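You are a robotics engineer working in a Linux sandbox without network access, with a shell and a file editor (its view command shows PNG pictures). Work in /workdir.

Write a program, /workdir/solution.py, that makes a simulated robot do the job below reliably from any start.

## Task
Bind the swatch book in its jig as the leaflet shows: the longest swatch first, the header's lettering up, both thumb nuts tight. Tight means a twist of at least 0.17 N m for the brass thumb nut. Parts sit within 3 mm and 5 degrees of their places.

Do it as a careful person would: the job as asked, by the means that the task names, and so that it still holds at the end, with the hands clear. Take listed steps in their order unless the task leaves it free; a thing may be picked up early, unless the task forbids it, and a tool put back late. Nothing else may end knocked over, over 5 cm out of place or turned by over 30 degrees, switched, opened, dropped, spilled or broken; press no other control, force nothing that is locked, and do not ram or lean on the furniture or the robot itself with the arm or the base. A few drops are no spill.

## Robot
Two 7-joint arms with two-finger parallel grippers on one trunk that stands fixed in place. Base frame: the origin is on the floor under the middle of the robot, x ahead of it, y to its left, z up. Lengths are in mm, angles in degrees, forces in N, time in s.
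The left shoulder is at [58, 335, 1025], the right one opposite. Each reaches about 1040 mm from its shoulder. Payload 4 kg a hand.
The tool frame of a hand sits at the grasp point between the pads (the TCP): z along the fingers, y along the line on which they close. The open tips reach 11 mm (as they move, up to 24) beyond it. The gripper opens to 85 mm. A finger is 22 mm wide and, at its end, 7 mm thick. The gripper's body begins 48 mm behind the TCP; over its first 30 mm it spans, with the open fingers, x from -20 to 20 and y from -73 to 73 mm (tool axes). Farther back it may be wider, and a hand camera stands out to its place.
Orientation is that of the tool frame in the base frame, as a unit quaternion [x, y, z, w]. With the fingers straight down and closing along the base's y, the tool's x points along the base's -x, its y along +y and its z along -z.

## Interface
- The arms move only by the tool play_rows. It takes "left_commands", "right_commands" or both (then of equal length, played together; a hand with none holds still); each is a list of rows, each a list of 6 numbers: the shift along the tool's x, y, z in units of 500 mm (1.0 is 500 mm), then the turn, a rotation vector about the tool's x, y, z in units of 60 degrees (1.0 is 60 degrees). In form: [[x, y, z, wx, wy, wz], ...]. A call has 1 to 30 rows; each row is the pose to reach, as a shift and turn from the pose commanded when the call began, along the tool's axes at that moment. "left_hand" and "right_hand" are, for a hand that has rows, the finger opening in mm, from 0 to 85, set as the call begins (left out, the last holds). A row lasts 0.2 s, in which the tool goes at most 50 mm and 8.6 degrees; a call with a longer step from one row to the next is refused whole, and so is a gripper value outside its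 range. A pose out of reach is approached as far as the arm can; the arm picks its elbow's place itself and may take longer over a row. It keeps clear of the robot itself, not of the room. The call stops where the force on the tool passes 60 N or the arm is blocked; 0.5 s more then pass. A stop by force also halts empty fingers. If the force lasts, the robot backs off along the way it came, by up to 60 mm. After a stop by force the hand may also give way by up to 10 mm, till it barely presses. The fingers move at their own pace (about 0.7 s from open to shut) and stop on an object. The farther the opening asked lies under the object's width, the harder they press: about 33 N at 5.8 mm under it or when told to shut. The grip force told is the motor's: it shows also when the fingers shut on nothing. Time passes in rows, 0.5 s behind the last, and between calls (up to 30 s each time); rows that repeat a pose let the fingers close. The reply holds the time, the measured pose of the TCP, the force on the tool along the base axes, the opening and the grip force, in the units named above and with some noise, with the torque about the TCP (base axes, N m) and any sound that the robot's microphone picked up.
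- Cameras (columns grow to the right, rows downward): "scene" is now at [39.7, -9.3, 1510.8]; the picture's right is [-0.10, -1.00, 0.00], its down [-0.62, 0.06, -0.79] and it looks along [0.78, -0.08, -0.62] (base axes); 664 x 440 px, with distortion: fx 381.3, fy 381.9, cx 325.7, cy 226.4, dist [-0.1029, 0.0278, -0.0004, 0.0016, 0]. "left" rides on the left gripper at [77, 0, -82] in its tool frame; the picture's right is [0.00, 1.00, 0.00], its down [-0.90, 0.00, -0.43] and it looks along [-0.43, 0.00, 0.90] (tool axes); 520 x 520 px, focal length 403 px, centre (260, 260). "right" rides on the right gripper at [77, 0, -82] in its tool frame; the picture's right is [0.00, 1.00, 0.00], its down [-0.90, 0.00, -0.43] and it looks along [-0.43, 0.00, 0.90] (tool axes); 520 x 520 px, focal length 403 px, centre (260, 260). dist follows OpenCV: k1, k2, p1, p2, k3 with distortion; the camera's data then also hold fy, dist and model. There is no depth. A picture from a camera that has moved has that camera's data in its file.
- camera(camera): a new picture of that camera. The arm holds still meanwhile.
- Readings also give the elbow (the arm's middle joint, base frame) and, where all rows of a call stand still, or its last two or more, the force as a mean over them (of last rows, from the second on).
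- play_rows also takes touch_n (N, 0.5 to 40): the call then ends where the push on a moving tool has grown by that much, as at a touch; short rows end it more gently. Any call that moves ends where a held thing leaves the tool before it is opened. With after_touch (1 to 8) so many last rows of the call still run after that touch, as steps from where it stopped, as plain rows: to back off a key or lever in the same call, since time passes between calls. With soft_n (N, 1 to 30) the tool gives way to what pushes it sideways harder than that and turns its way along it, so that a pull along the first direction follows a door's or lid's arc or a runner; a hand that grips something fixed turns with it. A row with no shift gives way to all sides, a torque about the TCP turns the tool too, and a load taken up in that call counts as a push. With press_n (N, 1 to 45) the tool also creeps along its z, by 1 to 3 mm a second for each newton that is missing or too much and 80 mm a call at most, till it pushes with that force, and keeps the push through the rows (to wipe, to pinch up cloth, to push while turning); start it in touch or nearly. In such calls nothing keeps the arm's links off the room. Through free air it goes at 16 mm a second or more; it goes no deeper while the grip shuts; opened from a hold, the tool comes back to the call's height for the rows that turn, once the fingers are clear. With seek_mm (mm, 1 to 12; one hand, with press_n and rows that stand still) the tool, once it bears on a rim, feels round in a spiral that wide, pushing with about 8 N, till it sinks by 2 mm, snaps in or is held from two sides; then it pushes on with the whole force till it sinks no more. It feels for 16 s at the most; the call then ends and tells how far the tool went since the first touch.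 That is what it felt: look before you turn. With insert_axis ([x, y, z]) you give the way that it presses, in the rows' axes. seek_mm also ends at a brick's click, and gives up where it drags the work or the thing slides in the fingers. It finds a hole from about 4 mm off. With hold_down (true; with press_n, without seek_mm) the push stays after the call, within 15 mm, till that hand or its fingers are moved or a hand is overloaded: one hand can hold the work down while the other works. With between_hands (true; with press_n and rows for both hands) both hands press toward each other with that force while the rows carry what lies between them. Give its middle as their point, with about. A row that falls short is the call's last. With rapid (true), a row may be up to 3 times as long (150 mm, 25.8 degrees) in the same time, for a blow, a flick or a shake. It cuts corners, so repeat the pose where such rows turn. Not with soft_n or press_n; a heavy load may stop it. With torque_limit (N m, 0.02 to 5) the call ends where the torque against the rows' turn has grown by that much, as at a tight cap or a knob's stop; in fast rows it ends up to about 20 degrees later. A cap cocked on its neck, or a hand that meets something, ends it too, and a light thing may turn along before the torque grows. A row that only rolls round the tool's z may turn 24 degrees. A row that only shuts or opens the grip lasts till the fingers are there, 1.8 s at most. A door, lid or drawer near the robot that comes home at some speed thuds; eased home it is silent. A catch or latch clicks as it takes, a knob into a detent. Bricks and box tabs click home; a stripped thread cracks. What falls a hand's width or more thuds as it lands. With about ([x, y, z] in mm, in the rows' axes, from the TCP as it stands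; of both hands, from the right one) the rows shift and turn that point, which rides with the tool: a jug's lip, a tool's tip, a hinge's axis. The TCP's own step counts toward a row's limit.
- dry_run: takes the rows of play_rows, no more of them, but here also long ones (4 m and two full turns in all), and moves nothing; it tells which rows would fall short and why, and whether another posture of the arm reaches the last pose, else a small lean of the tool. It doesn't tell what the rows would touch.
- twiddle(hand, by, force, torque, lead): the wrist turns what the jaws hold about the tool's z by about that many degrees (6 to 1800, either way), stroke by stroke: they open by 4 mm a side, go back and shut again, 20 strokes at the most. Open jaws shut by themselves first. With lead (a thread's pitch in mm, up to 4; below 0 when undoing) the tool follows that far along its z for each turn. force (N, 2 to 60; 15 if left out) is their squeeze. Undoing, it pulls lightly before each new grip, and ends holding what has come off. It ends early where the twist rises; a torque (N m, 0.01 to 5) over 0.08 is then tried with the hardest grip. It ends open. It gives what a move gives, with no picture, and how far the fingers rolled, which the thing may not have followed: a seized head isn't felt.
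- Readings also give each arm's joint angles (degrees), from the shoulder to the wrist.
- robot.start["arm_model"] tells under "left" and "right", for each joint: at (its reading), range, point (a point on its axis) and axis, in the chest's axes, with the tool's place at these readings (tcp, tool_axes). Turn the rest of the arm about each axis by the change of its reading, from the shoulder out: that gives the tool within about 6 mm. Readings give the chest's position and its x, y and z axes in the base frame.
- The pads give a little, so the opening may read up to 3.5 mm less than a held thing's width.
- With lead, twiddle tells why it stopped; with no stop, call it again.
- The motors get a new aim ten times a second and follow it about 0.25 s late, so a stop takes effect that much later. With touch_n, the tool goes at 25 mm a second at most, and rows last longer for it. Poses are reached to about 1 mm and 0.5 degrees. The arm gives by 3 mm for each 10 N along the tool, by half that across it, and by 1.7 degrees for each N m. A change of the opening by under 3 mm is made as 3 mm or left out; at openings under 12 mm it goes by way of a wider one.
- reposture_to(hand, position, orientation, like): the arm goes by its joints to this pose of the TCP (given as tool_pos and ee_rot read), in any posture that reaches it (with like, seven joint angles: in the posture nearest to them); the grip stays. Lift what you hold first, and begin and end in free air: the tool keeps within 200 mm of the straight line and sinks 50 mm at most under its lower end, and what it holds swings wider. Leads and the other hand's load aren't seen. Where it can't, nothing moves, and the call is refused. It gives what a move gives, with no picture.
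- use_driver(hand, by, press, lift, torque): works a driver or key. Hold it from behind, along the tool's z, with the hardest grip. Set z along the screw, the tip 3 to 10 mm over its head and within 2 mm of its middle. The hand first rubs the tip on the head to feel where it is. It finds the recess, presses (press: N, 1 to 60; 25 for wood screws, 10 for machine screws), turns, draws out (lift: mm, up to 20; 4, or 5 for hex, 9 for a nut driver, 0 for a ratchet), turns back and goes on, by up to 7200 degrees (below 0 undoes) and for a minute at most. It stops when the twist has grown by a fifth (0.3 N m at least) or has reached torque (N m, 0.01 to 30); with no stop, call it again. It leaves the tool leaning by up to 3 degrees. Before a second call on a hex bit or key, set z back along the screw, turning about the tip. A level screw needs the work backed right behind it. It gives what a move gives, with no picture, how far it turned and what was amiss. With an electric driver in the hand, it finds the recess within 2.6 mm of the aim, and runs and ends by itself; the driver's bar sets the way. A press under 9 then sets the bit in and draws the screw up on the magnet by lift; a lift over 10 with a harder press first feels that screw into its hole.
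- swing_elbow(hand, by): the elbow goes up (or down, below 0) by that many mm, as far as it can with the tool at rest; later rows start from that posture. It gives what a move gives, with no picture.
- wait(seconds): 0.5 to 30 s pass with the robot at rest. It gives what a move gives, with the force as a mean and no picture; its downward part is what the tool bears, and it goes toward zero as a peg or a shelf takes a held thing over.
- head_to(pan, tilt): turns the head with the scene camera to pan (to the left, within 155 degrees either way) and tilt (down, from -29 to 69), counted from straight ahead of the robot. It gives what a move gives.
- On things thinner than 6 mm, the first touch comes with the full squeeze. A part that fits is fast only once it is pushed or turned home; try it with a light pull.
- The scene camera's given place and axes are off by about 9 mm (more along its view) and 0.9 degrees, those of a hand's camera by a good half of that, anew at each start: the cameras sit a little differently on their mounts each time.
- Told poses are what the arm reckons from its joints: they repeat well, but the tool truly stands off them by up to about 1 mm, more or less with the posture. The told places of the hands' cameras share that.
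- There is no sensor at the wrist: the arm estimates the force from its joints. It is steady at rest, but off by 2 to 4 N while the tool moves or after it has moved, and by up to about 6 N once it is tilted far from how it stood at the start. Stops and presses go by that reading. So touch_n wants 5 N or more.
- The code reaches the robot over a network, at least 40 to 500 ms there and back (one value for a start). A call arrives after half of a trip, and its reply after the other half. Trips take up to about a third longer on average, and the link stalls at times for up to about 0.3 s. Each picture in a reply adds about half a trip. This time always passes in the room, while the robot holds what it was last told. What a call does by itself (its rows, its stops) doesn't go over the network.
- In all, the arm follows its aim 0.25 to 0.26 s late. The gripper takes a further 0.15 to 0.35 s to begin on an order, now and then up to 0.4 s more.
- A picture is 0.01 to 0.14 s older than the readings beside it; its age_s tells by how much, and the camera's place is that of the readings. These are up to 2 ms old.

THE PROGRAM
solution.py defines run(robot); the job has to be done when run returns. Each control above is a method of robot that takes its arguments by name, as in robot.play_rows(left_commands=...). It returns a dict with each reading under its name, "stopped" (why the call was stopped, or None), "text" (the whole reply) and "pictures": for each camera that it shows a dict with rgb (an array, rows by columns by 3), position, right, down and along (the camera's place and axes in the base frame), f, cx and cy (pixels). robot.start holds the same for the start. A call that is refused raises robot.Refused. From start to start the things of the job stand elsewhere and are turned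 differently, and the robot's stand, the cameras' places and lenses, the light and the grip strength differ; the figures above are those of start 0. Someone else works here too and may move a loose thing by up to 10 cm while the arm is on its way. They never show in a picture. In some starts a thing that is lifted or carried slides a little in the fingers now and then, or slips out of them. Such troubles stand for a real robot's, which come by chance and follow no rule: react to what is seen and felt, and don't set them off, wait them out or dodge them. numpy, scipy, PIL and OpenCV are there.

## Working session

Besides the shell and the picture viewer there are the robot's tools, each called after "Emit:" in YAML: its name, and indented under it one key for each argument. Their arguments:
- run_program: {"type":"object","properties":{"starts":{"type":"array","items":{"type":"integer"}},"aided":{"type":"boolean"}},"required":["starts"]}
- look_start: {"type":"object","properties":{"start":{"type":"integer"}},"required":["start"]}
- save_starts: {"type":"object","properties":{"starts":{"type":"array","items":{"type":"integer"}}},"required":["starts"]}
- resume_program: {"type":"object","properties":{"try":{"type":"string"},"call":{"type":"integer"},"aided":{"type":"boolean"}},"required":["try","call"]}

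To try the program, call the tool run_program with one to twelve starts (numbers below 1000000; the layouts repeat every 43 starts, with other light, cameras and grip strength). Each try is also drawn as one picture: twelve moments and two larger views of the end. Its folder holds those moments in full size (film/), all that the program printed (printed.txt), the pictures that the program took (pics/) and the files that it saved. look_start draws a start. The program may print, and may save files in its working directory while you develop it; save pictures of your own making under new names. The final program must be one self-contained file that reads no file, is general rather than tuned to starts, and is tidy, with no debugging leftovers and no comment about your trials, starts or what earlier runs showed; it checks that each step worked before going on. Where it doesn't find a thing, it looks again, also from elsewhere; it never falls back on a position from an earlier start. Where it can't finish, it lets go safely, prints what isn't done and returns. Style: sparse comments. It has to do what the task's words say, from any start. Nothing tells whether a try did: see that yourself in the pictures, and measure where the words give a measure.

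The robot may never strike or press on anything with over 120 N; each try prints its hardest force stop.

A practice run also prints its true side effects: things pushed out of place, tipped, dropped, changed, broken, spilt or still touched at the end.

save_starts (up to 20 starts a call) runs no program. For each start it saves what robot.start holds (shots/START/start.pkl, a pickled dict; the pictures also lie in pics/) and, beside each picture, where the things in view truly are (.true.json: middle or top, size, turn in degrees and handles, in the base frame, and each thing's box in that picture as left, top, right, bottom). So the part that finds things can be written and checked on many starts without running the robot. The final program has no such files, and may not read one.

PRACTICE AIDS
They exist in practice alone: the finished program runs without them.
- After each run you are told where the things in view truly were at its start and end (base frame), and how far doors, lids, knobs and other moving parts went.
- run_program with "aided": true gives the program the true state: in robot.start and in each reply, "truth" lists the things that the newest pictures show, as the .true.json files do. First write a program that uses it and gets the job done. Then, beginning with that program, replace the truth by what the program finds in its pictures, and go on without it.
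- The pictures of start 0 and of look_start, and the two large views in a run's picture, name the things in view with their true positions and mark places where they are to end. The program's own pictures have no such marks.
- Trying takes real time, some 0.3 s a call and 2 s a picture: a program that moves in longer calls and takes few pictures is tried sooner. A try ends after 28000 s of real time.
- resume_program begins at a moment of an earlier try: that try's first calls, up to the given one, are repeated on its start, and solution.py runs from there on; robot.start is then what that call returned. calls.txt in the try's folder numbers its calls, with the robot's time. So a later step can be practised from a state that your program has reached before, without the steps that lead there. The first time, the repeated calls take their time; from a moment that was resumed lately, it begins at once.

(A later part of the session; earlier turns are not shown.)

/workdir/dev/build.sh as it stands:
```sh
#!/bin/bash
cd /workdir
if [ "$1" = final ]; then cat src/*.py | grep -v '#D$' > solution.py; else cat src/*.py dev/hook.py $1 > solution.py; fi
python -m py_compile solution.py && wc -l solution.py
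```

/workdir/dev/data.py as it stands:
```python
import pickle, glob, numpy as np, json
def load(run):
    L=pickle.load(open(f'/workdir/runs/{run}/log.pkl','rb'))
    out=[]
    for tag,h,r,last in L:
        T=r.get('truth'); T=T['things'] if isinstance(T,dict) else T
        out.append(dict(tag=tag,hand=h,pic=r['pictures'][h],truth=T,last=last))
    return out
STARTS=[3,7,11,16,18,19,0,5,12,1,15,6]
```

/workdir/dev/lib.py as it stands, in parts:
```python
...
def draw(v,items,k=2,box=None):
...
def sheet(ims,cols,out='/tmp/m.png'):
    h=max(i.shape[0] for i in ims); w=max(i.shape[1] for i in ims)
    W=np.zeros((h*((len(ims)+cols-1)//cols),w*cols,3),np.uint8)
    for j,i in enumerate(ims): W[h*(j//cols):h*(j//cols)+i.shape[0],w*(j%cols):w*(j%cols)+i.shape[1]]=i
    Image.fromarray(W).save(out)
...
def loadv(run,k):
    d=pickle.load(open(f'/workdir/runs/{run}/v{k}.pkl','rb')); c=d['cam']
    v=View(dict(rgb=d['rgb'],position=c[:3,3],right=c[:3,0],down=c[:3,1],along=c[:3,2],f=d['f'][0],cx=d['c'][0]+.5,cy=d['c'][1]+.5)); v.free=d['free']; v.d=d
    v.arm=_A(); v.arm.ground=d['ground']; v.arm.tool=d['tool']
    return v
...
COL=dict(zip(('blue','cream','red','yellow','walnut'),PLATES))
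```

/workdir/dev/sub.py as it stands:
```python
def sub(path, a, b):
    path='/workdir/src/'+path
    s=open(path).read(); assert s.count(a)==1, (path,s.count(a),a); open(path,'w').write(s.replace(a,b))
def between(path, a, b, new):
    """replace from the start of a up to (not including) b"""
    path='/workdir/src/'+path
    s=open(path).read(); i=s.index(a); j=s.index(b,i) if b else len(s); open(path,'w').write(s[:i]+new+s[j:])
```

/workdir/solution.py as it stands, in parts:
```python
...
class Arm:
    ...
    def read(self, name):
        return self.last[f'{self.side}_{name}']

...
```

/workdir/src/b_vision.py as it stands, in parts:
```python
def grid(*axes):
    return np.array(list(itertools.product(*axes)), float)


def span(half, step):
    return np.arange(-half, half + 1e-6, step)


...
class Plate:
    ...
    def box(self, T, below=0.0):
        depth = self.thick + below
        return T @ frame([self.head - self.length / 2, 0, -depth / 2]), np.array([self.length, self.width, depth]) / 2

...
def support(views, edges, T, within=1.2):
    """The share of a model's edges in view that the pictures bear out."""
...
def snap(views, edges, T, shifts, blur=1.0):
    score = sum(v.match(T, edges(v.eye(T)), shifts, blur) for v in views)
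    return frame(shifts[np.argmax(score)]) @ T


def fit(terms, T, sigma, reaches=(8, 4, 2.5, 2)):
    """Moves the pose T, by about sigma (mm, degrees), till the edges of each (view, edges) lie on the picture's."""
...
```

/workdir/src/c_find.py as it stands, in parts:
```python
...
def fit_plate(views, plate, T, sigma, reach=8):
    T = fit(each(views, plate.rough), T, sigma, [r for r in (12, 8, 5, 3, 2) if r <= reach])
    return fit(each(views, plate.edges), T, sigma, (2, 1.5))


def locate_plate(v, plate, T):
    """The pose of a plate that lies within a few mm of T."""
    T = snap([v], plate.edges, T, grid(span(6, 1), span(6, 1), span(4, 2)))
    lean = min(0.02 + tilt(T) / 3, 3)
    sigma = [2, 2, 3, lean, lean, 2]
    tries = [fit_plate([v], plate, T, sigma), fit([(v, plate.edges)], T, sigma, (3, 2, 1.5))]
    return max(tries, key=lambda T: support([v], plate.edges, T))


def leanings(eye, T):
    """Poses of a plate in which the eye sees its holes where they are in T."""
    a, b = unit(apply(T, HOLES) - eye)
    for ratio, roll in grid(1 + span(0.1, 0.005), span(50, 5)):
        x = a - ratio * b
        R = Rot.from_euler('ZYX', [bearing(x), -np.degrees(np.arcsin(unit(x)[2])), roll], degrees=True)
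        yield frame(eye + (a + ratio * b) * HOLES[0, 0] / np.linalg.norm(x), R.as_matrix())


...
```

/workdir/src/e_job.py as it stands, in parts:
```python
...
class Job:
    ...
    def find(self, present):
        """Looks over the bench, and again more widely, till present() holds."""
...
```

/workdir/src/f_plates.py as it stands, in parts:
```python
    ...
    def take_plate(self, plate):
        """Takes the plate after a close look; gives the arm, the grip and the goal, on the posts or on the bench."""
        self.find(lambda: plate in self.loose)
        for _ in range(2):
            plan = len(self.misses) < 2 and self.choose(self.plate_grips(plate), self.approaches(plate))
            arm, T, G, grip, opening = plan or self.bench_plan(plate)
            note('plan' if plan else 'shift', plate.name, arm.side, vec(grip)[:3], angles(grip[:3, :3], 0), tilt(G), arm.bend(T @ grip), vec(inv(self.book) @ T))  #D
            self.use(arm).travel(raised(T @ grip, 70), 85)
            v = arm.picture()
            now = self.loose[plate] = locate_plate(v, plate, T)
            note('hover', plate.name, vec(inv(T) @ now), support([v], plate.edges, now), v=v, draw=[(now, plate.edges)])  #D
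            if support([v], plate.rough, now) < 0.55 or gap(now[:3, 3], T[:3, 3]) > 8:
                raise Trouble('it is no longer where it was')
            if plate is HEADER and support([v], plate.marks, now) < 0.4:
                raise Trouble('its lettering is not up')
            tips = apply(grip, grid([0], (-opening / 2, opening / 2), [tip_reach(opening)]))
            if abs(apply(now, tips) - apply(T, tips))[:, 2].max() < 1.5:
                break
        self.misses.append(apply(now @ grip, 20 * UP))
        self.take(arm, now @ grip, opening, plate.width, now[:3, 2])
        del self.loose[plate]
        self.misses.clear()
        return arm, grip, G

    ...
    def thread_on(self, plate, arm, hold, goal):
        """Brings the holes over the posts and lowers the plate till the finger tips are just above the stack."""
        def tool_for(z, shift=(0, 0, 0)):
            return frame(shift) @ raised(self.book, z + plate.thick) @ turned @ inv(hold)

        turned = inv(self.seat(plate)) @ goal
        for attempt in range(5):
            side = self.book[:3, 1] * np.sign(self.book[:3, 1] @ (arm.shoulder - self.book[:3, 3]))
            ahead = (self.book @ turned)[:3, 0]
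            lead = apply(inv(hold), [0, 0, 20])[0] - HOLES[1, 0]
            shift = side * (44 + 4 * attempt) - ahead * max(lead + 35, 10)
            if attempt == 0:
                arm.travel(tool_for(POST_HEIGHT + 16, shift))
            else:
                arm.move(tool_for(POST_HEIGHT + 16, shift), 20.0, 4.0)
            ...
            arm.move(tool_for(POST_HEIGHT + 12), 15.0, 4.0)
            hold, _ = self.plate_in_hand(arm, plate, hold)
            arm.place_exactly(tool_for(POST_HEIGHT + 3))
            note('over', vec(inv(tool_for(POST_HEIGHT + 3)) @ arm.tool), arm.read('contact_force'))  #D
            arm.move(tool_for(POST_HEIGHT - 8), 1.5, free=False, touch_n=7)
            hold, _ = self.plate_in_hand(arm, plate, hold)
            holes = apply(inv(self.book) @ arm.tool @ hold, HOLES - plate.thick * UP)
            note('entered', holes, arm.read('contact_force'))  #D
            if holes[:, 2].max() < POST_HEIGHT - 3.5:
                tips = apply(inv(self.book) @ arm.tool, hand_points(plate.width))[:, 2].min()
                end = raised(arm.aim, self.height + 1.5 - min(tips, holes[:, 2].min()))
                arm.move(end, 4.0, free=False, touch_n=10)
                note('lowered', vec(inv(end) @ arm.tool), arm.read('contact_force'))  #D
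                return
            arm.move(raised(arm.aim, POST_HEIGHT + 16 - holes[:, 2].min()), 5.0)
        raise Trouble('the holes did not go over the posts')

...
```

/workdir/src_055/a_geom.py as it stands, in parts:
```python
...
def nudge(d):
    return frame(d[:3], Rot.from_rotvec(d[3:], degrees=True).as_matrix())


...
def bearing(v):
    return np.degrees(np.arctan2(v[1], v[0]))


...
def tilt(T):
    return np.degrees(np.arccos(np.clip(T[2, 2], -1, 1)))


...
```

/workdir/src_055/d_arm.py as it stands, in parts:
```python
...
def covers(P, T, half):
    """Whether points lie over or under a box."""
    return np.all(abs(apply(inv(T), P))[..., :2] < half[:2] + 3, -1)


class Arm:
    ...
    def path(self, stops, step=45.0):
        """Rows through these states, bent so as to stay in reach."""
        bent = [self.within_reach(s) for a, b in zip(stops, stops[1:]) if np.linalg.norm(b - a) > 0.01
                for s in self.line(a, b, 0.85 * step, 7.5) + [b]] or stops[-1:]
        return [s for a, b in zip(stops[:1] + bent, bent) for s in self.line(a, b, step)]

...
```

View /tmp/m.png

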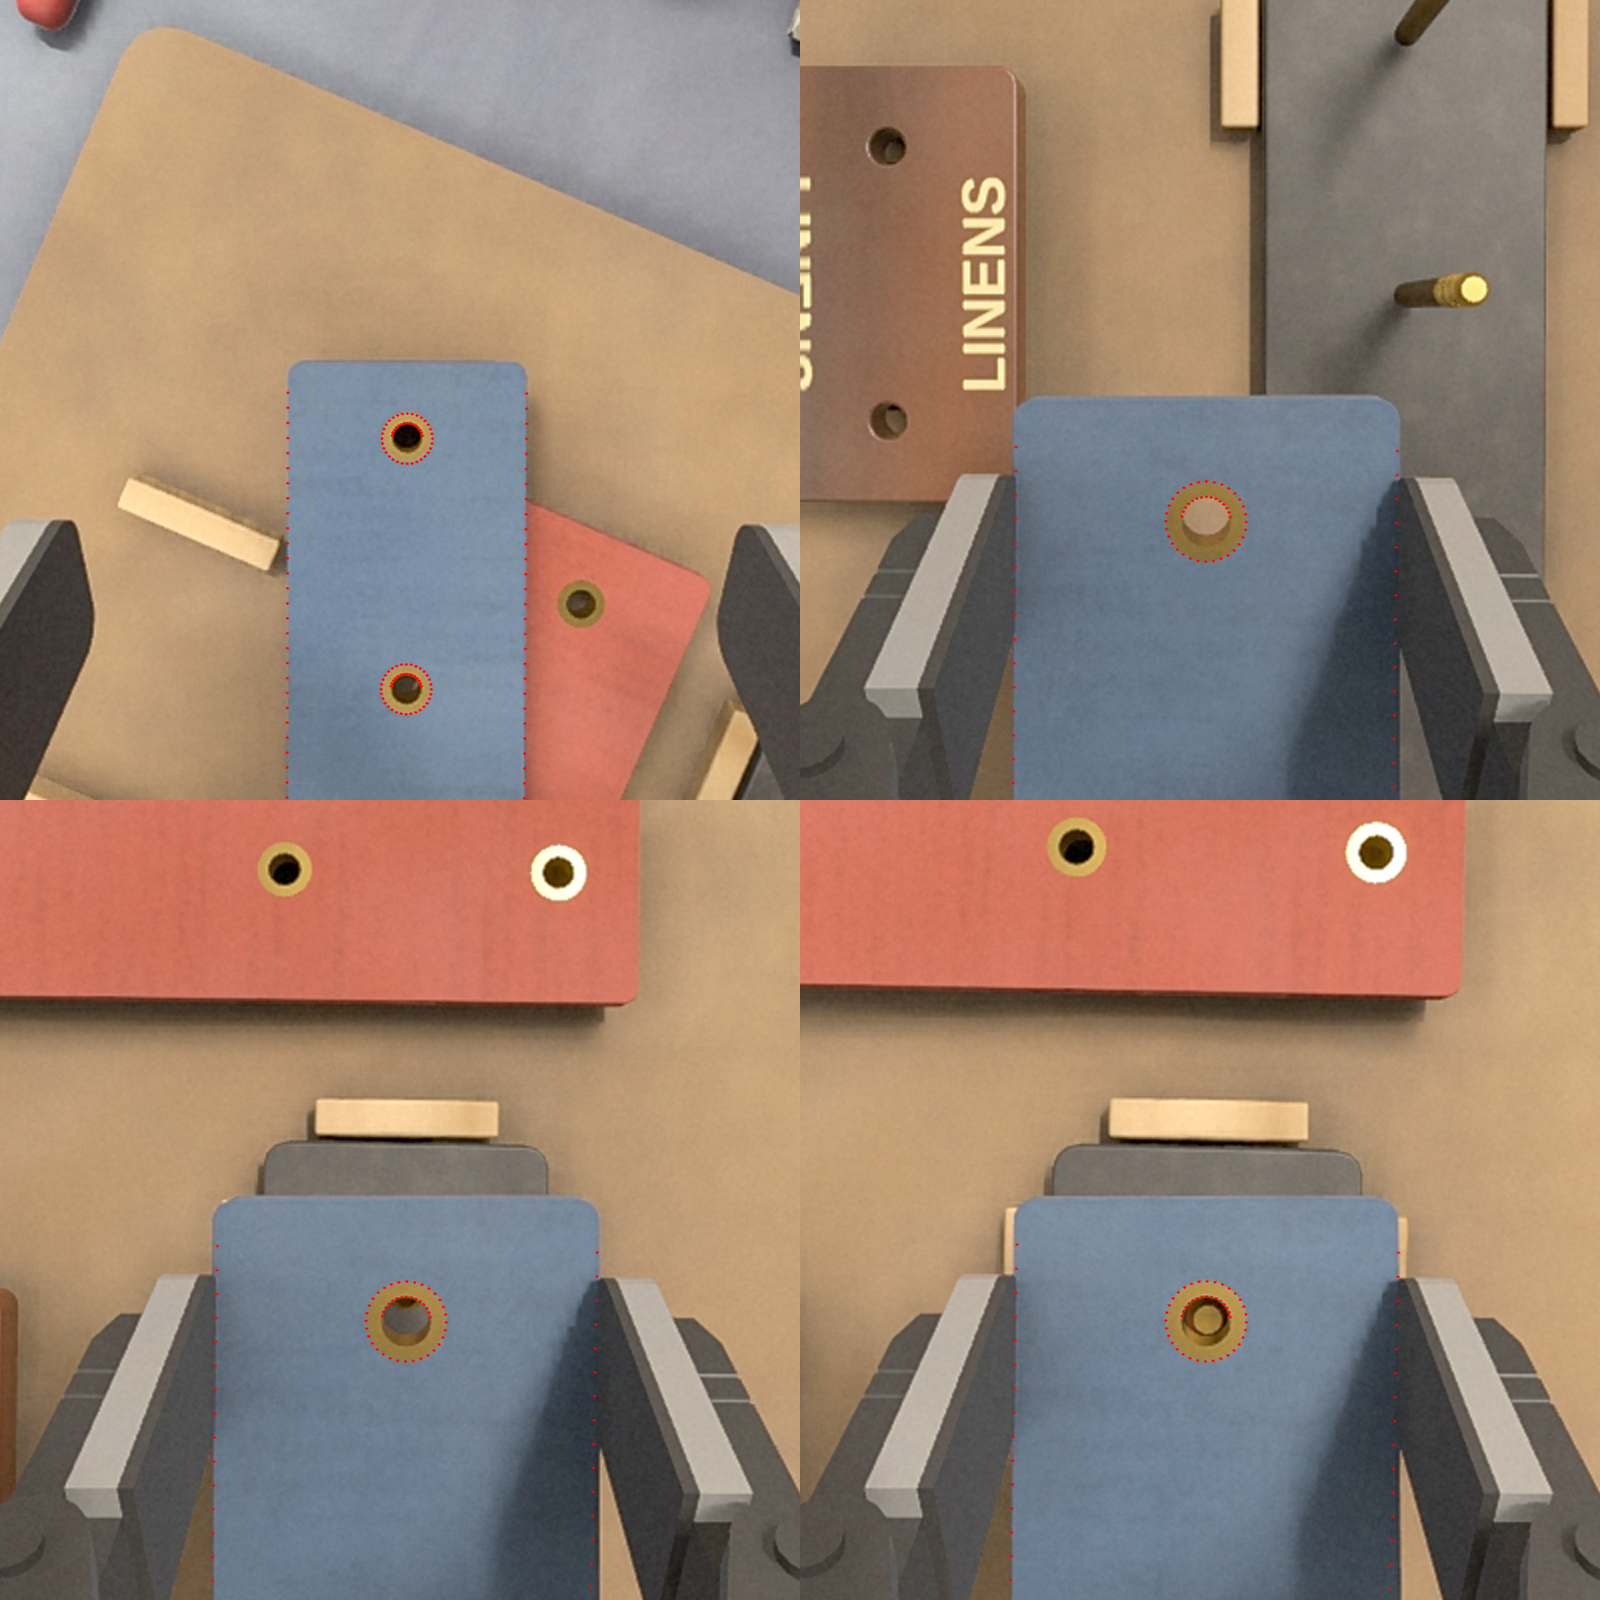

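```bash
cd /workdir/dev && cat > t50.py <<'E'
from lib import *
ims=[]
for run,k,name in (('057_start865',5,'blue lin'),('057_start866',4,'blue lin'),('057_start866',10,'blue lin'),('057_start872',11,'cream lin'),('057_start872',14,'cream lin'),('057_start868',34,'yellow lin')):
    v=loadv(run,k); T=v.d['items'][0][0]; plate=COL[name.split()[0]]
    ims.append(draw(v,[(T,e,(255,0,0)) for T,e in v.d['items']],k=1))
    print(run,k,plate.box(T)[0][:3,3],tilt(T),bearing(T[:3,0]),[ {a:b for a,b in t.items() if a in('centre','yaw','tilt','foot_top_z')} for t in v.d['truth'] or [] if t['name'].startswith(name)])
sheet(ims,3)
E
python t50.py
```

```text
057_start865 5 [747.83 -93.01 762.04] 0.0002950538456509781 90.0462436390641 [{'centre': [747.0, -93.0, 763.0], 'yaw': -90.0, 'tilt': 6, 'foot_top_z': [757.0, 769.0]}]
057_start866 4 [643.42 173.37 771.48] 0.006185179903401681 39.407721677136976 [{'centre': [643.0, 173.0, 771.0], 'yaw': -141.0, 'tilt': 1, 'foot_top_z': [765.0, 776.0]}]
057_start866 10 [470.17  76.58 747.04] 0.00034806541141954697 77.67641861942154 [{'centre': [470.0, 76.0, 751.0], 'yaw': -103.0, 'tilt': 8, 'foot_top_z': [740.0, 761.0]}]
057_start872 11 [ 622.92 -174.99  760.21] 9.786034436618747 90.94927188279782 [{'centre': [623.0, -175.0, 759.0], 'yaw': -89.0, 'tilt': 9, 'foot_top_z': [752.0, 767.0]}]
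057_start872 14 [ 624.34 -174.73  759.76] 9.17533519522749 90.61783476265622 [{'centre': [624.0, -175.0, 759.0], 'yaw': -89.0, 'tilt': 9, 'foot_top_z': [752.0, 767.0]}]
057_start868 34 [736.67  37.71 769.34] 36.09023939664321 89.99277168931685 [{'centre': [737.0, 38.0, 770.0], 'yaw': -90.0, 'tilt': 35, 'foot_top_z': [752.0, 788.0]}]
```

View /tmp/m.png

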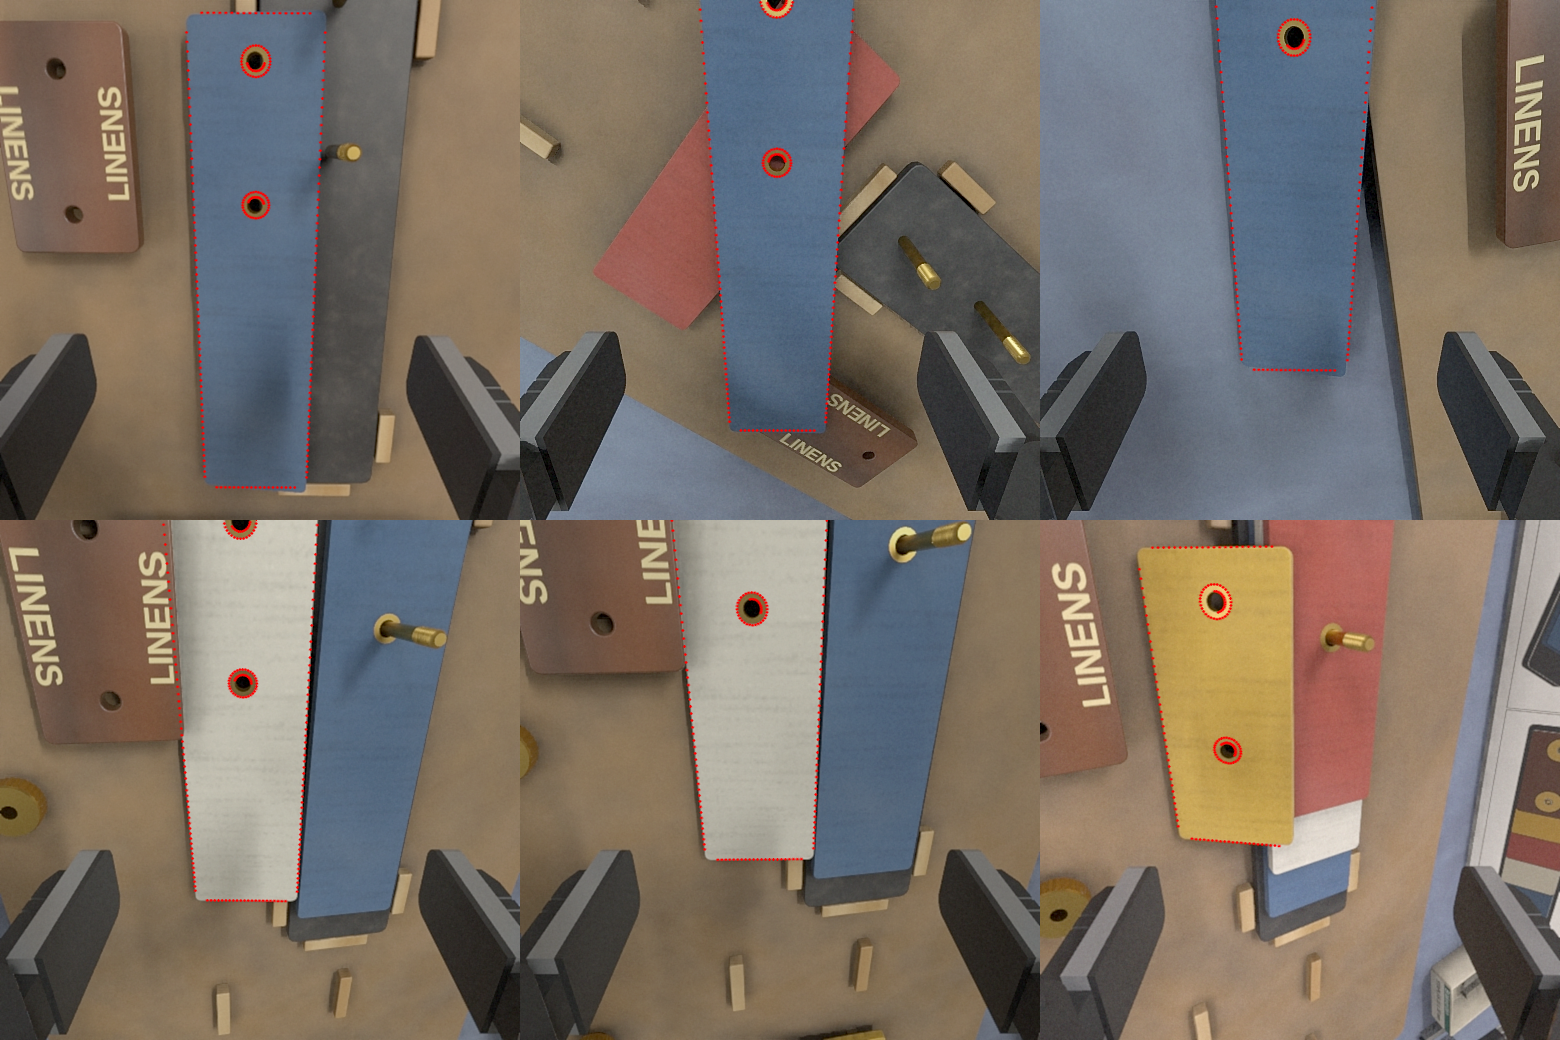

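```bash
cd /workdir && cp -r src src_057 && cd dev && cat > e1.py <<'E'
from sub import *
between('c_find.py','def locate_plate','def leanings','''def locate_plate(v, plate, T):
    """The pose of a plate that lies within a few mm of T; it keeps its tilt unless another fits clearly better."""
    def quality(T):
        return support([v], plate.edges, T)

    T = snap([v], plate.edges, T, grid(span(6, 1), span(6, 1), span(4, 2)))
    lean = min(0.02 + tilt(T) / 3, 3)
    sigma = [2, 2, 3, lean, lean, 2]
    T = max(fit_plate([v], plate, T, sigma), fit([(v, plate.edges)], T, sigma, (3, 2, 1.5)), key=quality)
    free = max((fit_plate([v], plate, T @ nudge([0, 0, 0, roll, 0, 0]), [2, 2, 3, 3, 3, 2], 5) for roll in span(8, 8)),
               key=quality)
    return free if quality(free) > quality(T) + 0.08 else T


''')
E
cat sub.py; python e1.py; sed -n '/^def locate_plate/,/^def leanings/p' ../src/c_find.py
cat > t51.py <<'E'
from lib import *
import re,os
from multiprocessing import Pool
NAMES={'225':'blue','190':'cream','155':'red','120':'yellow','header':'walnut'}
def one(a):
    run,k,n=a; v=loadv(run,k); T=v.d['items'][0][0]; plate=COL[NAMES[n]]
    t=[t for t in v.d['truth'] or [] if t['name'].startswith(NAMES[n]) and t['name'].endswith(('swatch','header'))]
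    N=locate_plate(v,plate,T)
    if not t: return None
    t=t[0]
    return run,k,n,t.get('tilt'),tilt(T),tilt(N),support([v],plate.edges,T),support([v],plate.edges,N),plate.box(T)[0][:3,3]-t['centre'],plate.box(N)[0][:3,3]-t['centre']
jobs=[]
for f in sorted(glob.glob('/workdir/runs/05[2-7]_*/out.txt')):
    for l in open(f):
        m=re.search(r'hover: (\d+|header).*\[v(\d+)\]',l)
        if m and os.path.exists(f.replace('out.txt',f'v{m[2]}.pkl')): jobs.append((f.split('/')[-2],int(m[2]),m[1]))
R=[r for r in Pool(4).map(one,jobs) if r]
print(len(R))
for r in R:
    if abs(r[4]-r[5])>1 or abs((r[3] or 0)-r[5])>2.5: print(r[0],r[1],r[2],r[3],*np.round(r[4:8],2),r[8],r[9])
E
time python t51.py
```

```text
def sub(path, a, b):
    path='/workdir/src/'+path
    s=open(path).read(); assert s.count(a)==1, (path,s.count(a),a); open(path,'w').write(s.replace(a,b))
def between(path, a, b, new):
    """replace from the start of a up to (not including) b"""
    path='/workdir/src/'+path
    s=open(path).read(); i=s.index(a); j=s.index(b,i) if b else len(s); open(path,'w').write(s[:i]+new+s[j:])
def locate_plate(v, plate, T):
    """The pose of a plate that lies within a few mm of T; it keeps its tilt unless another fits clearly better."""
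    def quality(T):
        return support([v], plate.edges, T)

    T = snap([v], plate.edges, T, grid(span(6, 1), span(6, 1), span(4, 2)))
    lean = min(0.02 + tilt(T) / 3, 3)
    sigma = [2, 2, 3, lean, lean, 2]
    T = max(fit_plate([v], plate, T, sigma), fit([(v, plate.edges)], T, sigma, (3, 2, 1.5)), key=quality)
    free = max((fit_plate([v], plate, T @ nudge([0, 0, 0, roll, 0, 0]), [2, 2, 3, 3, 3, 2], 5) for roll in span(8, 8)),
               key=quality)
    return free if quality(free) > quality(T) + 0.08 else T


def leanings(eye, T):
292
054_start869 3 225 6 5.85 7.18 1.0 1.0 [-1.03 -0.18 -0.08] [-1.13 -0.19  0.36]
055_start862 10 190 16 0.0 0.0 0.44 0.44 [ 2.38  1.63 -9.12] [  3.82   3.73 -11.49]
055_start862 11 190 16 0.0 8.62 0.53 0.64 [-2.38 -2.47  5.71] [-1.49 -2.39  1.23]
056_start861 29 header 11 0.0 11.15 0.73 1.0 [ 0.91 -0.72 -4.29] [ 0.68 -0.72 -0.77]
056_start869 17 155 3 0.0 0.0 1.0 1.0 [-0.26 -0.95 -0.53] [-0.26 -0.95 -0.53]
057_start865 4 225 6 0.0 6.0 0.8 1.0 [ 0.56  0.25 -1.25] [ 0.46  0.16 -0.17]
057_start865 5 225 6 0.0 6.24 0.8 1.0 [ 0.83 -0.01 -0.96] [ 0.71 -0.1   0.15]
057_start865 6 225 6 0.0 6.0 0.85 1.0 [ 0.07  0.13 -1.79] [-0.08  0.03 -0.81]
057_start865 7 225 6 0.0 6.04 0.85 1.0 [ 0.18 -0.09 -1.33] [ 0.03 -0.03 -0.31]
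057_start865 8 225 6 0.0 6.38 0.79 1.0 [ 0.53  0.03 -1.49] [ 0.43  0.19 -0.06]
057_start865 9 225 6 0.0 5.96 0.85 1.0 [ 0.75 -0.15 -0.55] [ 0.6  -0.26  0.26]
057_start865 10 225 13 0.0 13.33 0.79 1.0 [ 0.38  0.46 -0.64] [ 0.6   0.52 -1.22]
057_start865 11 225 11 0.0 12.11 0.69 1.0 [ 0.74 -1.1  -3.47] [0.41 0.37 0.06]
057_start866 4 225 1 0.01 1.55 0.91 1.0 [0.42 0.37 0.48] [0.45 0.4  0.52]
057_start866 6 225 1 0.01 1.53 0.9 1.0 [ 0.63 -0.03  1.4 ] [ 0.56 -0.07  1.54]
057_start866 7 225 8 0.0 9.72 0.79 1.0 [-0.99  0.47  2.12] [-0.48  0.41  0.09]
057_start866 8 225 8 0.0 9.3 0.74 1.0 [-0.03  1.71 -1.95] [-0.53  0.29 -0.08]
057_start866 9 225 8 0.0 8.74 0.75 1.0 [ 0.22  0.25 -4.29] [0.52 0.46 0.32]
057_start866 10 225 8 0.0 8.66 0.77 1.0 [ 0.17  0.58 -3.96] [0.35 0.37 0.25]
057_start866 11 225 9 0.0 8.85 0.76 1.0 [ 0.44 -0.46 -3.03] [0.72 0.22 0.9 ]
057_start866 12 225 9 0.0 8.79 0.74 1.0 [ 1.03 -0.4  -1.33] [0.85 0.21 1.6 ]
057_start866 13 225 9 0.0 9.13 0.77 1.0 [0.08 0.37 3.81] [0.66 0.26 1.03]
057_start870 34 header 9 0.0 10.05 0.71 0.96 [-0.3  -1.58 -1.83] [-0.51 -0.49 -0.68]
057_start870 35 header 9 0.0 0.0 0.79 0.79 [ 0.21 -0.14  3.41] [ 0.24 -0.13  3.49]
real	0m25.763s
user	0m34.108s
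sys	0m3.644s
```

```bash
cd /workdir/dev && cat > e2.py <<'E'
from sub import *
sub('f_plates.py',"""        self.find(lambda: plate in self.loose)
        for _ in range(2):
""","""        self.find(lambda: plate in self.loose)
        self.misses = [p for p in self.misses if covers(p, *plate.box(self.loose[plate]))]
        for _ in range(3):
""")
sub('f_plates.py',"""        self.misses.clear()
""","")
sub('f_plates.py',"POST_HEIGHT - 3.5:","POST_HEIGHT - 5:")
sub('f_plates.py',"for attempt in range(5):","for attempt in range(4):")
E
python e2.py; cd ..; grep -n "misses" src/*.py; cat src/d_wrench.py src/g_nuts.py
```

```text
src/e_job.py:16:        self.stale, self.misses = True, []
src/f_plates.py:41:                cost += arm.strain(T @ grip) + 5 * sum(gap(p, apply(T @ grip, 20 * UP)) < 12 for p in self.misses)
src/f_plates.py:72:        self.misses = [p for p in self.misses if covers(p, *plate.box(self.loose[plate]))]
src/f_plates.py:74:            plan = len(self.misses) < 2 and self.choose(self.plate_grips(plate), self.approaches(plate))
src/f_plates.py:88:        self.misses.append(apply(now @ grip, 20 * UP))

# ---------------------------------------------------------------- turning a nut

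NUT_SIZE, NUT_OPENING, NUT_FORCE = 25, 38, 40.0
THREAD_TURNS, TIGHT, FADING_SHARE = 6, 0.17, 0.43


class Wrench:
    """An arm at a nut on its post. It keeps the nut in the middle of the pads; at their edge it would squeeze out."""

    def __init__(self, arm, seat, pitch, half):
        self.arm, self.seat, self.pitch, self.half = arm, seat.copy(), pitch, half
        self.mid = arm.azimuth(seat)
        self.to_go, self.squeeze, self.slow_turns, self.twists = 360 * THREAD_TURNS, 12.0, 0, []

    @property
    def centre(self):
        return self.seat + self.to_go / 360 * UP

    def pose(self, turn, lift=0.0):
        return pinch(self.centre + lift * UP, self.mid + turn, self.pitch, NUT_SIZE, 7, 5)

    def in_reach(self):
        poses = [self.pose(turn, -THREAD_TURNS) for turn in (-self.half, 0, self.half)]
        return all(self.arm.reaches(T, 35) and self.arm.bend(T) > LEAST_BEND for T in poses)

    def arc(self, end, step):
        start = self.arm.state[3] - self.mid
        turns = np.linspace(start, end, int(abs(end - start) / step) + 2)[1:]
        return [self.arm.state_of(self.pose(turn)) for turn in turns]

    def descend(self):
        self.arm.move(self.pose(0, 30), opening=NUT_OPENING)
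        self.arm.move(self.pose(0), 6.0)

    def rise(self):
        self.arm.play(self.arc(0, 8))
        self.arm.move(self.pose(0, 30), 10.0, opening=60)

    def take_hold(self, turn):
        self.arm.play(self.arc(turn, 16), rapid=True)
        self.arm.set_fingers(NUT_SIZE - self.squeeze)
        if abs(self.arm.read('width') - NUT_SIZE) > 3:
            raise Trouble('the fingers missed the nut')
        self.squeeze *= NUT_FORCE / max(self.arm.read('finger_force'), NUT_FORCE)

    def stroke(self):
        sweep = min(2 * self.half, self.to_go or 360)
        self.take_hold(self.half)
        self.to_go = max(self.to_go - sweep, 0)
        self.arm.play(self.arc(self.half - sweep, 8), free=False)
        self.arm.set_fingers(NUT_OPENING)

    def resists(self):
        """Feels the twist in small steps. The torque reading is far off, but the twist in it fades at rest."""
        self.take_hold(30)
        self.arm.play(self.arc(15, 2), free=False)
        fades = []
        for state in self.arc(-30, 3.1):
            self.arm.play([state], free=False)
            moment = self.arm.read('moment')[2]
            self.arm.rest(2.5)
            fades.append(moment - self.arm.read('moment')[2])
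        twist = np.mean(fades) / FADING_SHARE
        note('twist', self.squeeze, self.arm.read('width'), twist, self.arm.read('finger_force'))  #D
        self.arm.set_fingers(NUT_OPENING)
        if twist > TIGHT / 2:
            self.twists.append(twist)
        return twist > TIGHT / 2

    def turn_home(self):
        while self.to_go:
            self.stroke()
        for _ in range(14):
            if self.resists():
                return
            self.stroke()
        raise Trouble('the nut turns freely')

    def tighten(self):
        """The nut creeps tighter while the pads slip slowly on it; a weak grip needs longer."""
        while self.slow_turns < np.clip((2.5 * TIGHT - np.mean(self.twists)) / 0.06, 2, 5):
            self.take_hold(30)
            self.slow_turns += 1
            self.arm.play(self.arc(-30, 0.51), free=False)
            self.arm.set_fingers(NUT_OPENING)

    def slide(self, seen, place):
        """Draws the book by its nut from where that is seen toward this place."""
        self.seat[:2] = seen[:2]
        self.descend()
        self.take_hold(0)
        start = self.arm.state
        self.arm.move(frame([*(place - seen)[:2], 0]) @ self.arm.aim, 0.5, free=False, touch_n=9)
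        self.seat[:2] += (self.arm.state - start)[:2]
        self.arm.set_fingers(NUT_OPENING)
        self.rise()
    # ------------------------------------------------------------ thumb nuts

    def inspect_nut(self, known):
        """Looks at a nut from two sides and gives its pose, or None if there is none."""
        place = known[:3, 3]
        self.nuts = [n for n in self.nuts if n is not known]
        views = self.look(place, 185)
        if not views:
            return None
        arm = views[0].arm
        place = min([p for p in self.brass_in(views[0]) if gap(p, place) < 20] or [place], key=lambda p: gap(p, place))
        views += self.look(place, 185, arm, heading=arm.azimuth(place) - 50 * arm.sign, pitch=0)
        T, score = find_nut(views, [arm.ground] * len(views), place)
        note('nut', T is not None and (T[:3, 3], tilt(T)), score, v=views[-1], draw=[(T, nut_edges)])  #D
        if score < 0.35 or any(gap(T[:3, 3], self.post_top(i)) < 10 for i in self.capped):
            return None
        self.nuts.append(frame(T[:3, 3]) if tilt(T) < 9 else T)
        return self.nuts[-1]

    def next_nut(self, near):
        """The pose of a loose nut; looks over the bench, and again more widely, if none is known."""
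        for round_ in range(3):
            if round_ or self.stale:
                self.survey(wide=round_ == 2)
            for known in sorted(self.nuts, key=lambda n: gap(n[:3, 3], near)):
                T = self.inspect_nut(known)
                if T is not None:
                    return T
        raise Trouble('no nut is to be seen')

    def nut_grips(self, T):
        """Grips across the disc, as (cost, arm, tool pose, opening)."""
        boxes = self.obstacles(T)
        way = bearing(T[:3, 2])
        headings = range(-180, 180, 10) if tilt(T) < 9 or tilt(T) > 171 else (way, way + 180)
        grips = []
        for opening, depths, backs in ((NUT_OPENING, (8.5, 7, 5.5, 4, 2.5), [0]), (31, (7, 4, 1.5, -1), (0, 3, 6))):
            for heading, pitch in itertools.product(headings, range(-25, 61, 5)):
                arms = [arm for arm in self.arms if arm.reaches(pinch(T[:3, 3], heading, pitch, NUT_SIZE, 4))]
                for depth, back in itertools.product(depths, backs) if arms else ():
                    tool = pinch(T[:3, 3], heading, pitch, NUT_SIZE, depth, back)
                    room = self.room(raised(tool, -1.5), opening, NUT_SIZE, boxes) if depth - back / 2 >= -1 else 0
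                    if room > 0.5:
                        cost = 6 / room + 2 * (opening < NUT_OPENING) + max(7 - depth, 0) + back / 2
                        cost += (max(-pitch, 0) / 10) ** 2
                        for arm in arms:
                            effort = (wrap(heading - arm.azimuth(T[:3, 3])) / 100) ** 2 + arm.strain(tool)
                            grips.append((cost + effort, arm, tool, opening))
                        break
            if sum(cost < 3 for cost, *_ in grips) > 60:
                break
        return grips

    def nut_goal(self, arm, hold, place, leans):
        """The tool's pose that holds the nut at this place, as upright as leans allow, and what tilt is left."""
        axis = hold[:3, 2]
        wanted = np.degrees(np.arctan2(axis[0], -axis[2]))
        pitch = np.clip(wanted, *leans)
        for turn in (0, -20, 20, -40, 40, -60, 60, -90, 90, -120, 120):
            R = attitude(arm.azimuth(place) + turn, pitch)
            tool = frame(place - R @ hold[:3, 3], R)
            if arm.reaches(tool) and arm.bend(tool) > LEAST_BEND:
                return tool, abs(wanted - pitch)
        return None, 180

    def take_nut(self, T, arm, tool, opening):
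        """Takes the nut after a last look, and gives its pose in the tool frame."""
        self.use(arm).travel(raised(tool, 60), 60)
        v = arm.picture()
        now = snap([v], nut_edges, T, grid(span(5, 0.7), span(5, 0.7), [0]))
        now = fit([(v, nut_edges)], now, [2, 2, 0.7, 0.01, 0.01, 0.01], (5, 3, 2))
        note('nut hover', now[:3, 3] - T[:3, 3], nut_score([v], [arm.ground], now), v=v, draw=[(now, nut_edges)])  #D
        if nut_score([v], [arm.ground], now) < 0.25:
            raise Trouble('it is no longer where it was')
        self.take(arm, now @ inv(T) @ tool, opening, NUT_SIZE)
        self.nuts = [n for n in self.nuts if n is not T]
        return inv(tool) @ T

    def nut_in_hand(self, arm, hold, swings=(0, -10, 10, -20, 20, -30, 30)):
        """The nut's pose in the tool frame; it can only slide along the pads and swing between them."""
        arm.rest()
        v = arm.picture()
        axis = unit(hold[:3, 2] * [1, 0, 1])
        hold = frame(hold[:3, 3] * [1, 0, 1], np.array([np.cross([0, 1, 0], axis), [0, 1, 0], axis]).T)
        tries = []
        for swing in swings:
            T = arm.tool @ hold @ nudge([0, 0, 0, 0, swing, 0])
            T = snap([v], nut_edges, T, grid(span(7, 0.7), [0], span(6, 1.5)) @ T[:3, :3].T)
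            T = fit([(v, nut_edges)], T, [2, 0.2, 2, 0.2, 4 if len(swings) > 1 else 0.01, 0.01], (6, 4, 3, 2, 1.5))
            tries.append((support([v], nut_edges, T) - abs(swing) / 300, T))
            if tries[0][0] > 0.82:
                break
        quality, T = max(tries, key=lambda t: t[0])
        note('nut hand', vec(inv(arm.tool @ hold) @ T), quality, v=v, draw=[(T, nut_edges)])  #D
        if quality < 0.4:
            raise Trouble('the nut is not made out in the fingers')
        if wrong_face([v], T):
            raise Trouble('the nut is upside down')
        return inv(arm.tool) @ T, v

    def post_top(self, i):
        return apply(self.book, HOLES[i] + POST_HEIGHT * UP)

    def stand_up(self, T, grips):
        """Turns the nut toward upright and sets it down on a bare place of the bench."""
        spots = [apply(S, 13 * UP) for S in self.free_spots((25, 25))]
        for spot in sorted(spots, key=lambda p: gap(p, T[:3, 3]) + abs(p[1]))[:12:3]:
            plans = []
            for cost, arm, tool, opening in grips:
                goal, left = self.nut_goal(arm, inv(tool) @ T, spot, (-25, 60))
                if left < 22 or tilt(T) > 135 and abs(left - 90) < 15:
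                    plans.append((cost + min(left, abs(left - 90)) / 5, arm, opening, tool, goal))
            plan = self.first_feasible(plans, lambda plan: plan[3:])
            if plan:
                arm, opening, tool, goal = plan
                note('stand up', arm.side, arm.state_of(tool), arm.state_of(goal), opening)  #D
                hold = self.take_nut(T, arm, tool, opening)
                low = min(np.vstack([apply(goal, hand_points(NUT_SIZE))] + nut_hulls(goal @ hold))[:, 2])
                self.set_down(arm, raised(goal, self.ground_under(spot) + 1.0 - low), NUT_OPENING)
                self.nuts.append(frame(spot))
                return
        raise Trouble('the nut cannot be taken where it lies')

    def fetch_nut(self, i):
        """Takes a nut so that the camera looks down its bore; gives the arm and the nut's pose in the tool frame."""
        for _ in range(5):
            T = self.next_nut(self.post_top(i))
            for k in range(2):
                if gap(T[:3, 3], self.post_top(k)) < 4 and T[2, 3] < self.post_top(k)[2] + 6:
                    self.capped.append(k)
                    raise Trouble('a nut has fallen onto a post')
            grips, plans = self.nut_grips(T), []
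            for cost, arm, tool, opening in grips:
                goal, left = self.nut_goal(arm, inv(tool) @ T, self.post_top(i) + 4 * UP, (20, 50))
                if left < 1 and cost < 9:
                    plans.append((cost + ((angles(goal[:3, :3], 0)[1] - 35) / 8) ** 2, arm, opening, tool, goal))
            plan = self.first_feasible(plans, lambda plan: plan[3:])
            if plan:
                arm, opening, tool, goal = plan
                note('nut plan', arm.side, arm.state_of(tool), arm.state_of(goal), opening)  #D
                return arm, self.take_nut(T, arm, tool, opening)
            self.stand_up(T, grips)
        raise Trouble('no nut could be taken')

    def feel_onto_post(self, arm, tool):
        """From this pose, with the nut's bore about on the post's tip: True once the nut has slid on."""
        def lower(T):
            arm.move(T, 1.0, free=False)
            arm.rest()
            return arm.tool[2, 3]

        # Set down off centre first, where it cannot enter, the nut tells at what height it bears on the tip.
        aside = frame(2.7 * tool[:3, 1]) @ tool
        arm.place_exactly(raised(aside, 3.5))
        bearing_z = lower(raised(aside, -3))
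        while bearing_z - arm.state[2] < 1.5:
            if arm.state[2] < tool[2, 3] - 8:
                return False
            bearing_z = lower(raised(arm.aim, -2))
        tool = raised(tool, bearing_z - tool[2, 3])
        arm.move(frame(2.7 * tool[:3, 1]) @ raised(tool, 2.5), 2.0)
        arm.place_exactly(raised(tool, 2))
        note('nut over', arm.tool[:3, 3] - tool[:3, 3], arm.state[3:])  #D
        for radius in (0, 0.9, 1.4, 1.9, 2.4):
            if radius:
                ring = [frame(radius * toward(a)) @ raised(tool, -2.5) for a in range(0, 361, 30)]
                arm.play([arm.state_of(T) for T in ring], free=False)
            sunk = bearing_z - lower(raised(tool, -2.5))
            note('feel', radius, sunk)  #D
            if sunk > 1.3:
                break
        sunk = bearing_z - lower(raised(tool, -5))
        note('nut down', sunk, arm.read('contact_force'))  #D
        return sunk > 2

    def start_nut(self, i):
        """Sets a nut on this post."""
        def tool_for(z, shift=(0, 0, 0)):
            tool, left = self.nut_goal(arm, hold, self.post_top(i) + (z + 9) * UP, (5, 58))
            if left > 3:
                raise Trouble('the nut has turned in the fingers')
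            return frame(shift) @ tool

        arm, hold = self.fetch_nut(i)
        for attempt in range(5):
            views = []
            for side in (-40, 40):
                back = -toward(angles(tool_for(0)[:3, :3], 0)[0] + side / (1 + attempt % 2)) * 38
                if attempt or views:
                    arm.move(tool_for(12, back), 15.0, 4.0)
                else:
                    arm.travel(tool_for(12, back))
                hold, v = self.nut_in_hand(arm, hold)
                views.append(v.without(nut_hulls(arm.tool @ hold), 4))
            tip = find_tip(views, self.post_top(i), 5 + 2 * attempt)
            if tip is None:
                continue
            note('post', tip - self.post_top(i), tip)  #D
            self.book = frame(tip - self.post_top(i)) @ self.book
            arm.move(tool_for(7), 15.0, 4.0)
            slid = inv(hold) @ self.nut_in_hand(arm, hold, [0])[0]
            if gap(slid[:3, 3], (0, 0)) > 0.6:
                continue
            if self.feel_onto_post(arm, tool_for(0)):
                self.let_go(arm, NUT_OPENING, 30)
                self.capped.append(i)
                return
            arm.move(tool_for(12), 4.0)
        raise Trouble('the nut did not go onto the post')

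    def wrench_for(self, i):
        """The arm and lean for the longest strokes round this post."""
        seat = self.on_post(i, 9)[:3, 3]
        choices = [Wrench(arm, seat, pitch, half)
                   for arm, pitch, half in itertools.product(self.arms, (15, 20, 25, 30, 35), (30, 40, 50, 60, 70))]
        choices = [wrench for wrench in choices if wrench.in_reach()]
        if not choices:
            raise Trouble('the post is out of reach')
        return min(choices, key=lambda w: w.pitch + 3 * max(w.pitch - 25, 0) - w.half + gap(w.arm.shoulder, seat) / 20)

    def nut_on_post(self, i):
        """The middle of the nut on this post, as seen from above."""
        arm = self.wrenches[i].arm
        arm.rest()
        v = arm.picture()
        for within in (4, 14):
            shifts = grid(span(within, within / 9), span(within, within / 9), span(6, 1.5))
            T = snap([v], nut_edges, frame(self.wrenches[i].centre), shifts)
            T = fit([(v, nut_edges)], T, [2, 2, 3, 0.01, 0.01, 0.01], (5, 3, 2, 1.5))
            note('nut on post', apply(inv(self.book), T[:3, 3]) - HOLES[i], support([v], nut_edges, T), nut_score([v], [arm.ground], T), v=v, draw=[(T, nut_edges)])  #D
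            if support([v], nut_edges, T) > 0.6 and nut_score([v], [arm.ground], T) > 0.25:
                return T[:3, 3]
        if not self.wrenches[i].twists:
            self.capped.remove(i)
        raise Trouble('the nut is not seen on its post')

    def settle_book(self, i):
        """The strokes drag the book about in its jig; this slides it back, and checks that book and nut lie low."""
        wrench, home = self.wrenches[i], apply(self.origin, HOLES[i])
        seen, too_high = self.nut_on_post(i), wrench.seat[2] + 3.5
        if 1 < gap(seen, home) < 4 or seen[2] > too_high:
            note('slide', (home - seen)[:2])  #D
            wrench.slide(seen, home)
            seen = self.nut_on_post(i)
        if seen[2] > too_high:
            raise Trouble('the nut stands too high')

    def tighten(self, i):
        """Runs the nut down and turns on till the pads slip on it; after a trouble, in shorter strokes."""
        if i not in self.capped:
            self.wrenches.pop(i, None)
            self.start_nut(i)
        if i in self.wrenches:
            self.wrenches[i].half = max(self.wrenches[i].half - 20, 30)
        else:
            self.wrenches[i] = self.wrench_for(i)
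        wrench = self.wrenches[i]
        note('strokes', wrench.arm.side, wrench.pitch, wrench.half)  #D
        self.use(wrench.arm).travel(wrench.pose(0, 30), 60)
        wrench.seat[:2] = self.nut_on_post(i)[:2]
        wrench.descend()
        wrench.turn_home()
        wrench.tighten()
        wrench.turn_home()
        wrench.rise()
        self.settle_book(i)
```

```bash
cd /workdir && dev/build.sh final && (python -m pyflakes solution.py 2>&1 | head); grep -n "note(\|truth\|#D" solution.py; awk 'length>120' solution.py; python - <<'E'
import ast,re,collections
s=open('/workdir/solution.py').read(); t=ast.parse(s)
names=[n.name for n in ast.walk(t) if isinstance(n,(ast.FunctionDef,ast.ClassDef))]
names+=[x.id for n in t.body if isinstance(n,ast.Assign) for tg in n.targets for x in ast.walk(tg) if isinstance(x,ast.Name)]
names+=[x.attr for n in ast.walk(t) if isinstance(n,ast.Assign) for tg in n.targets for x in ast.walk(tg) if isinstance(x,ast.Attribute)]
names+=['contextlib','copy','functools','itertools']
print([n for n in set(names) if len(re.findall(r'\b'+n+r'\b',s))<2])
for f in ast.walk(t):
    if isinstance(f,ast.FunctionDef):
        src=ast.get_source_segment(s,f)
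        for a in [a.arg for a in f.args.args]+[x.id for x in ast.walk(f) if isinstance(x,ast.Name) and isinstance(x.ctx,ast.Store)]:
            if a not in('self','_','eye') and len(re.findall(r'\b'+a+r'\b',src))<2: print(f.name,a)
E
cp solution.py dev/final_b.py
```

```text
1705 solution.py
python3.13: No module named pyflakes
['run']
```

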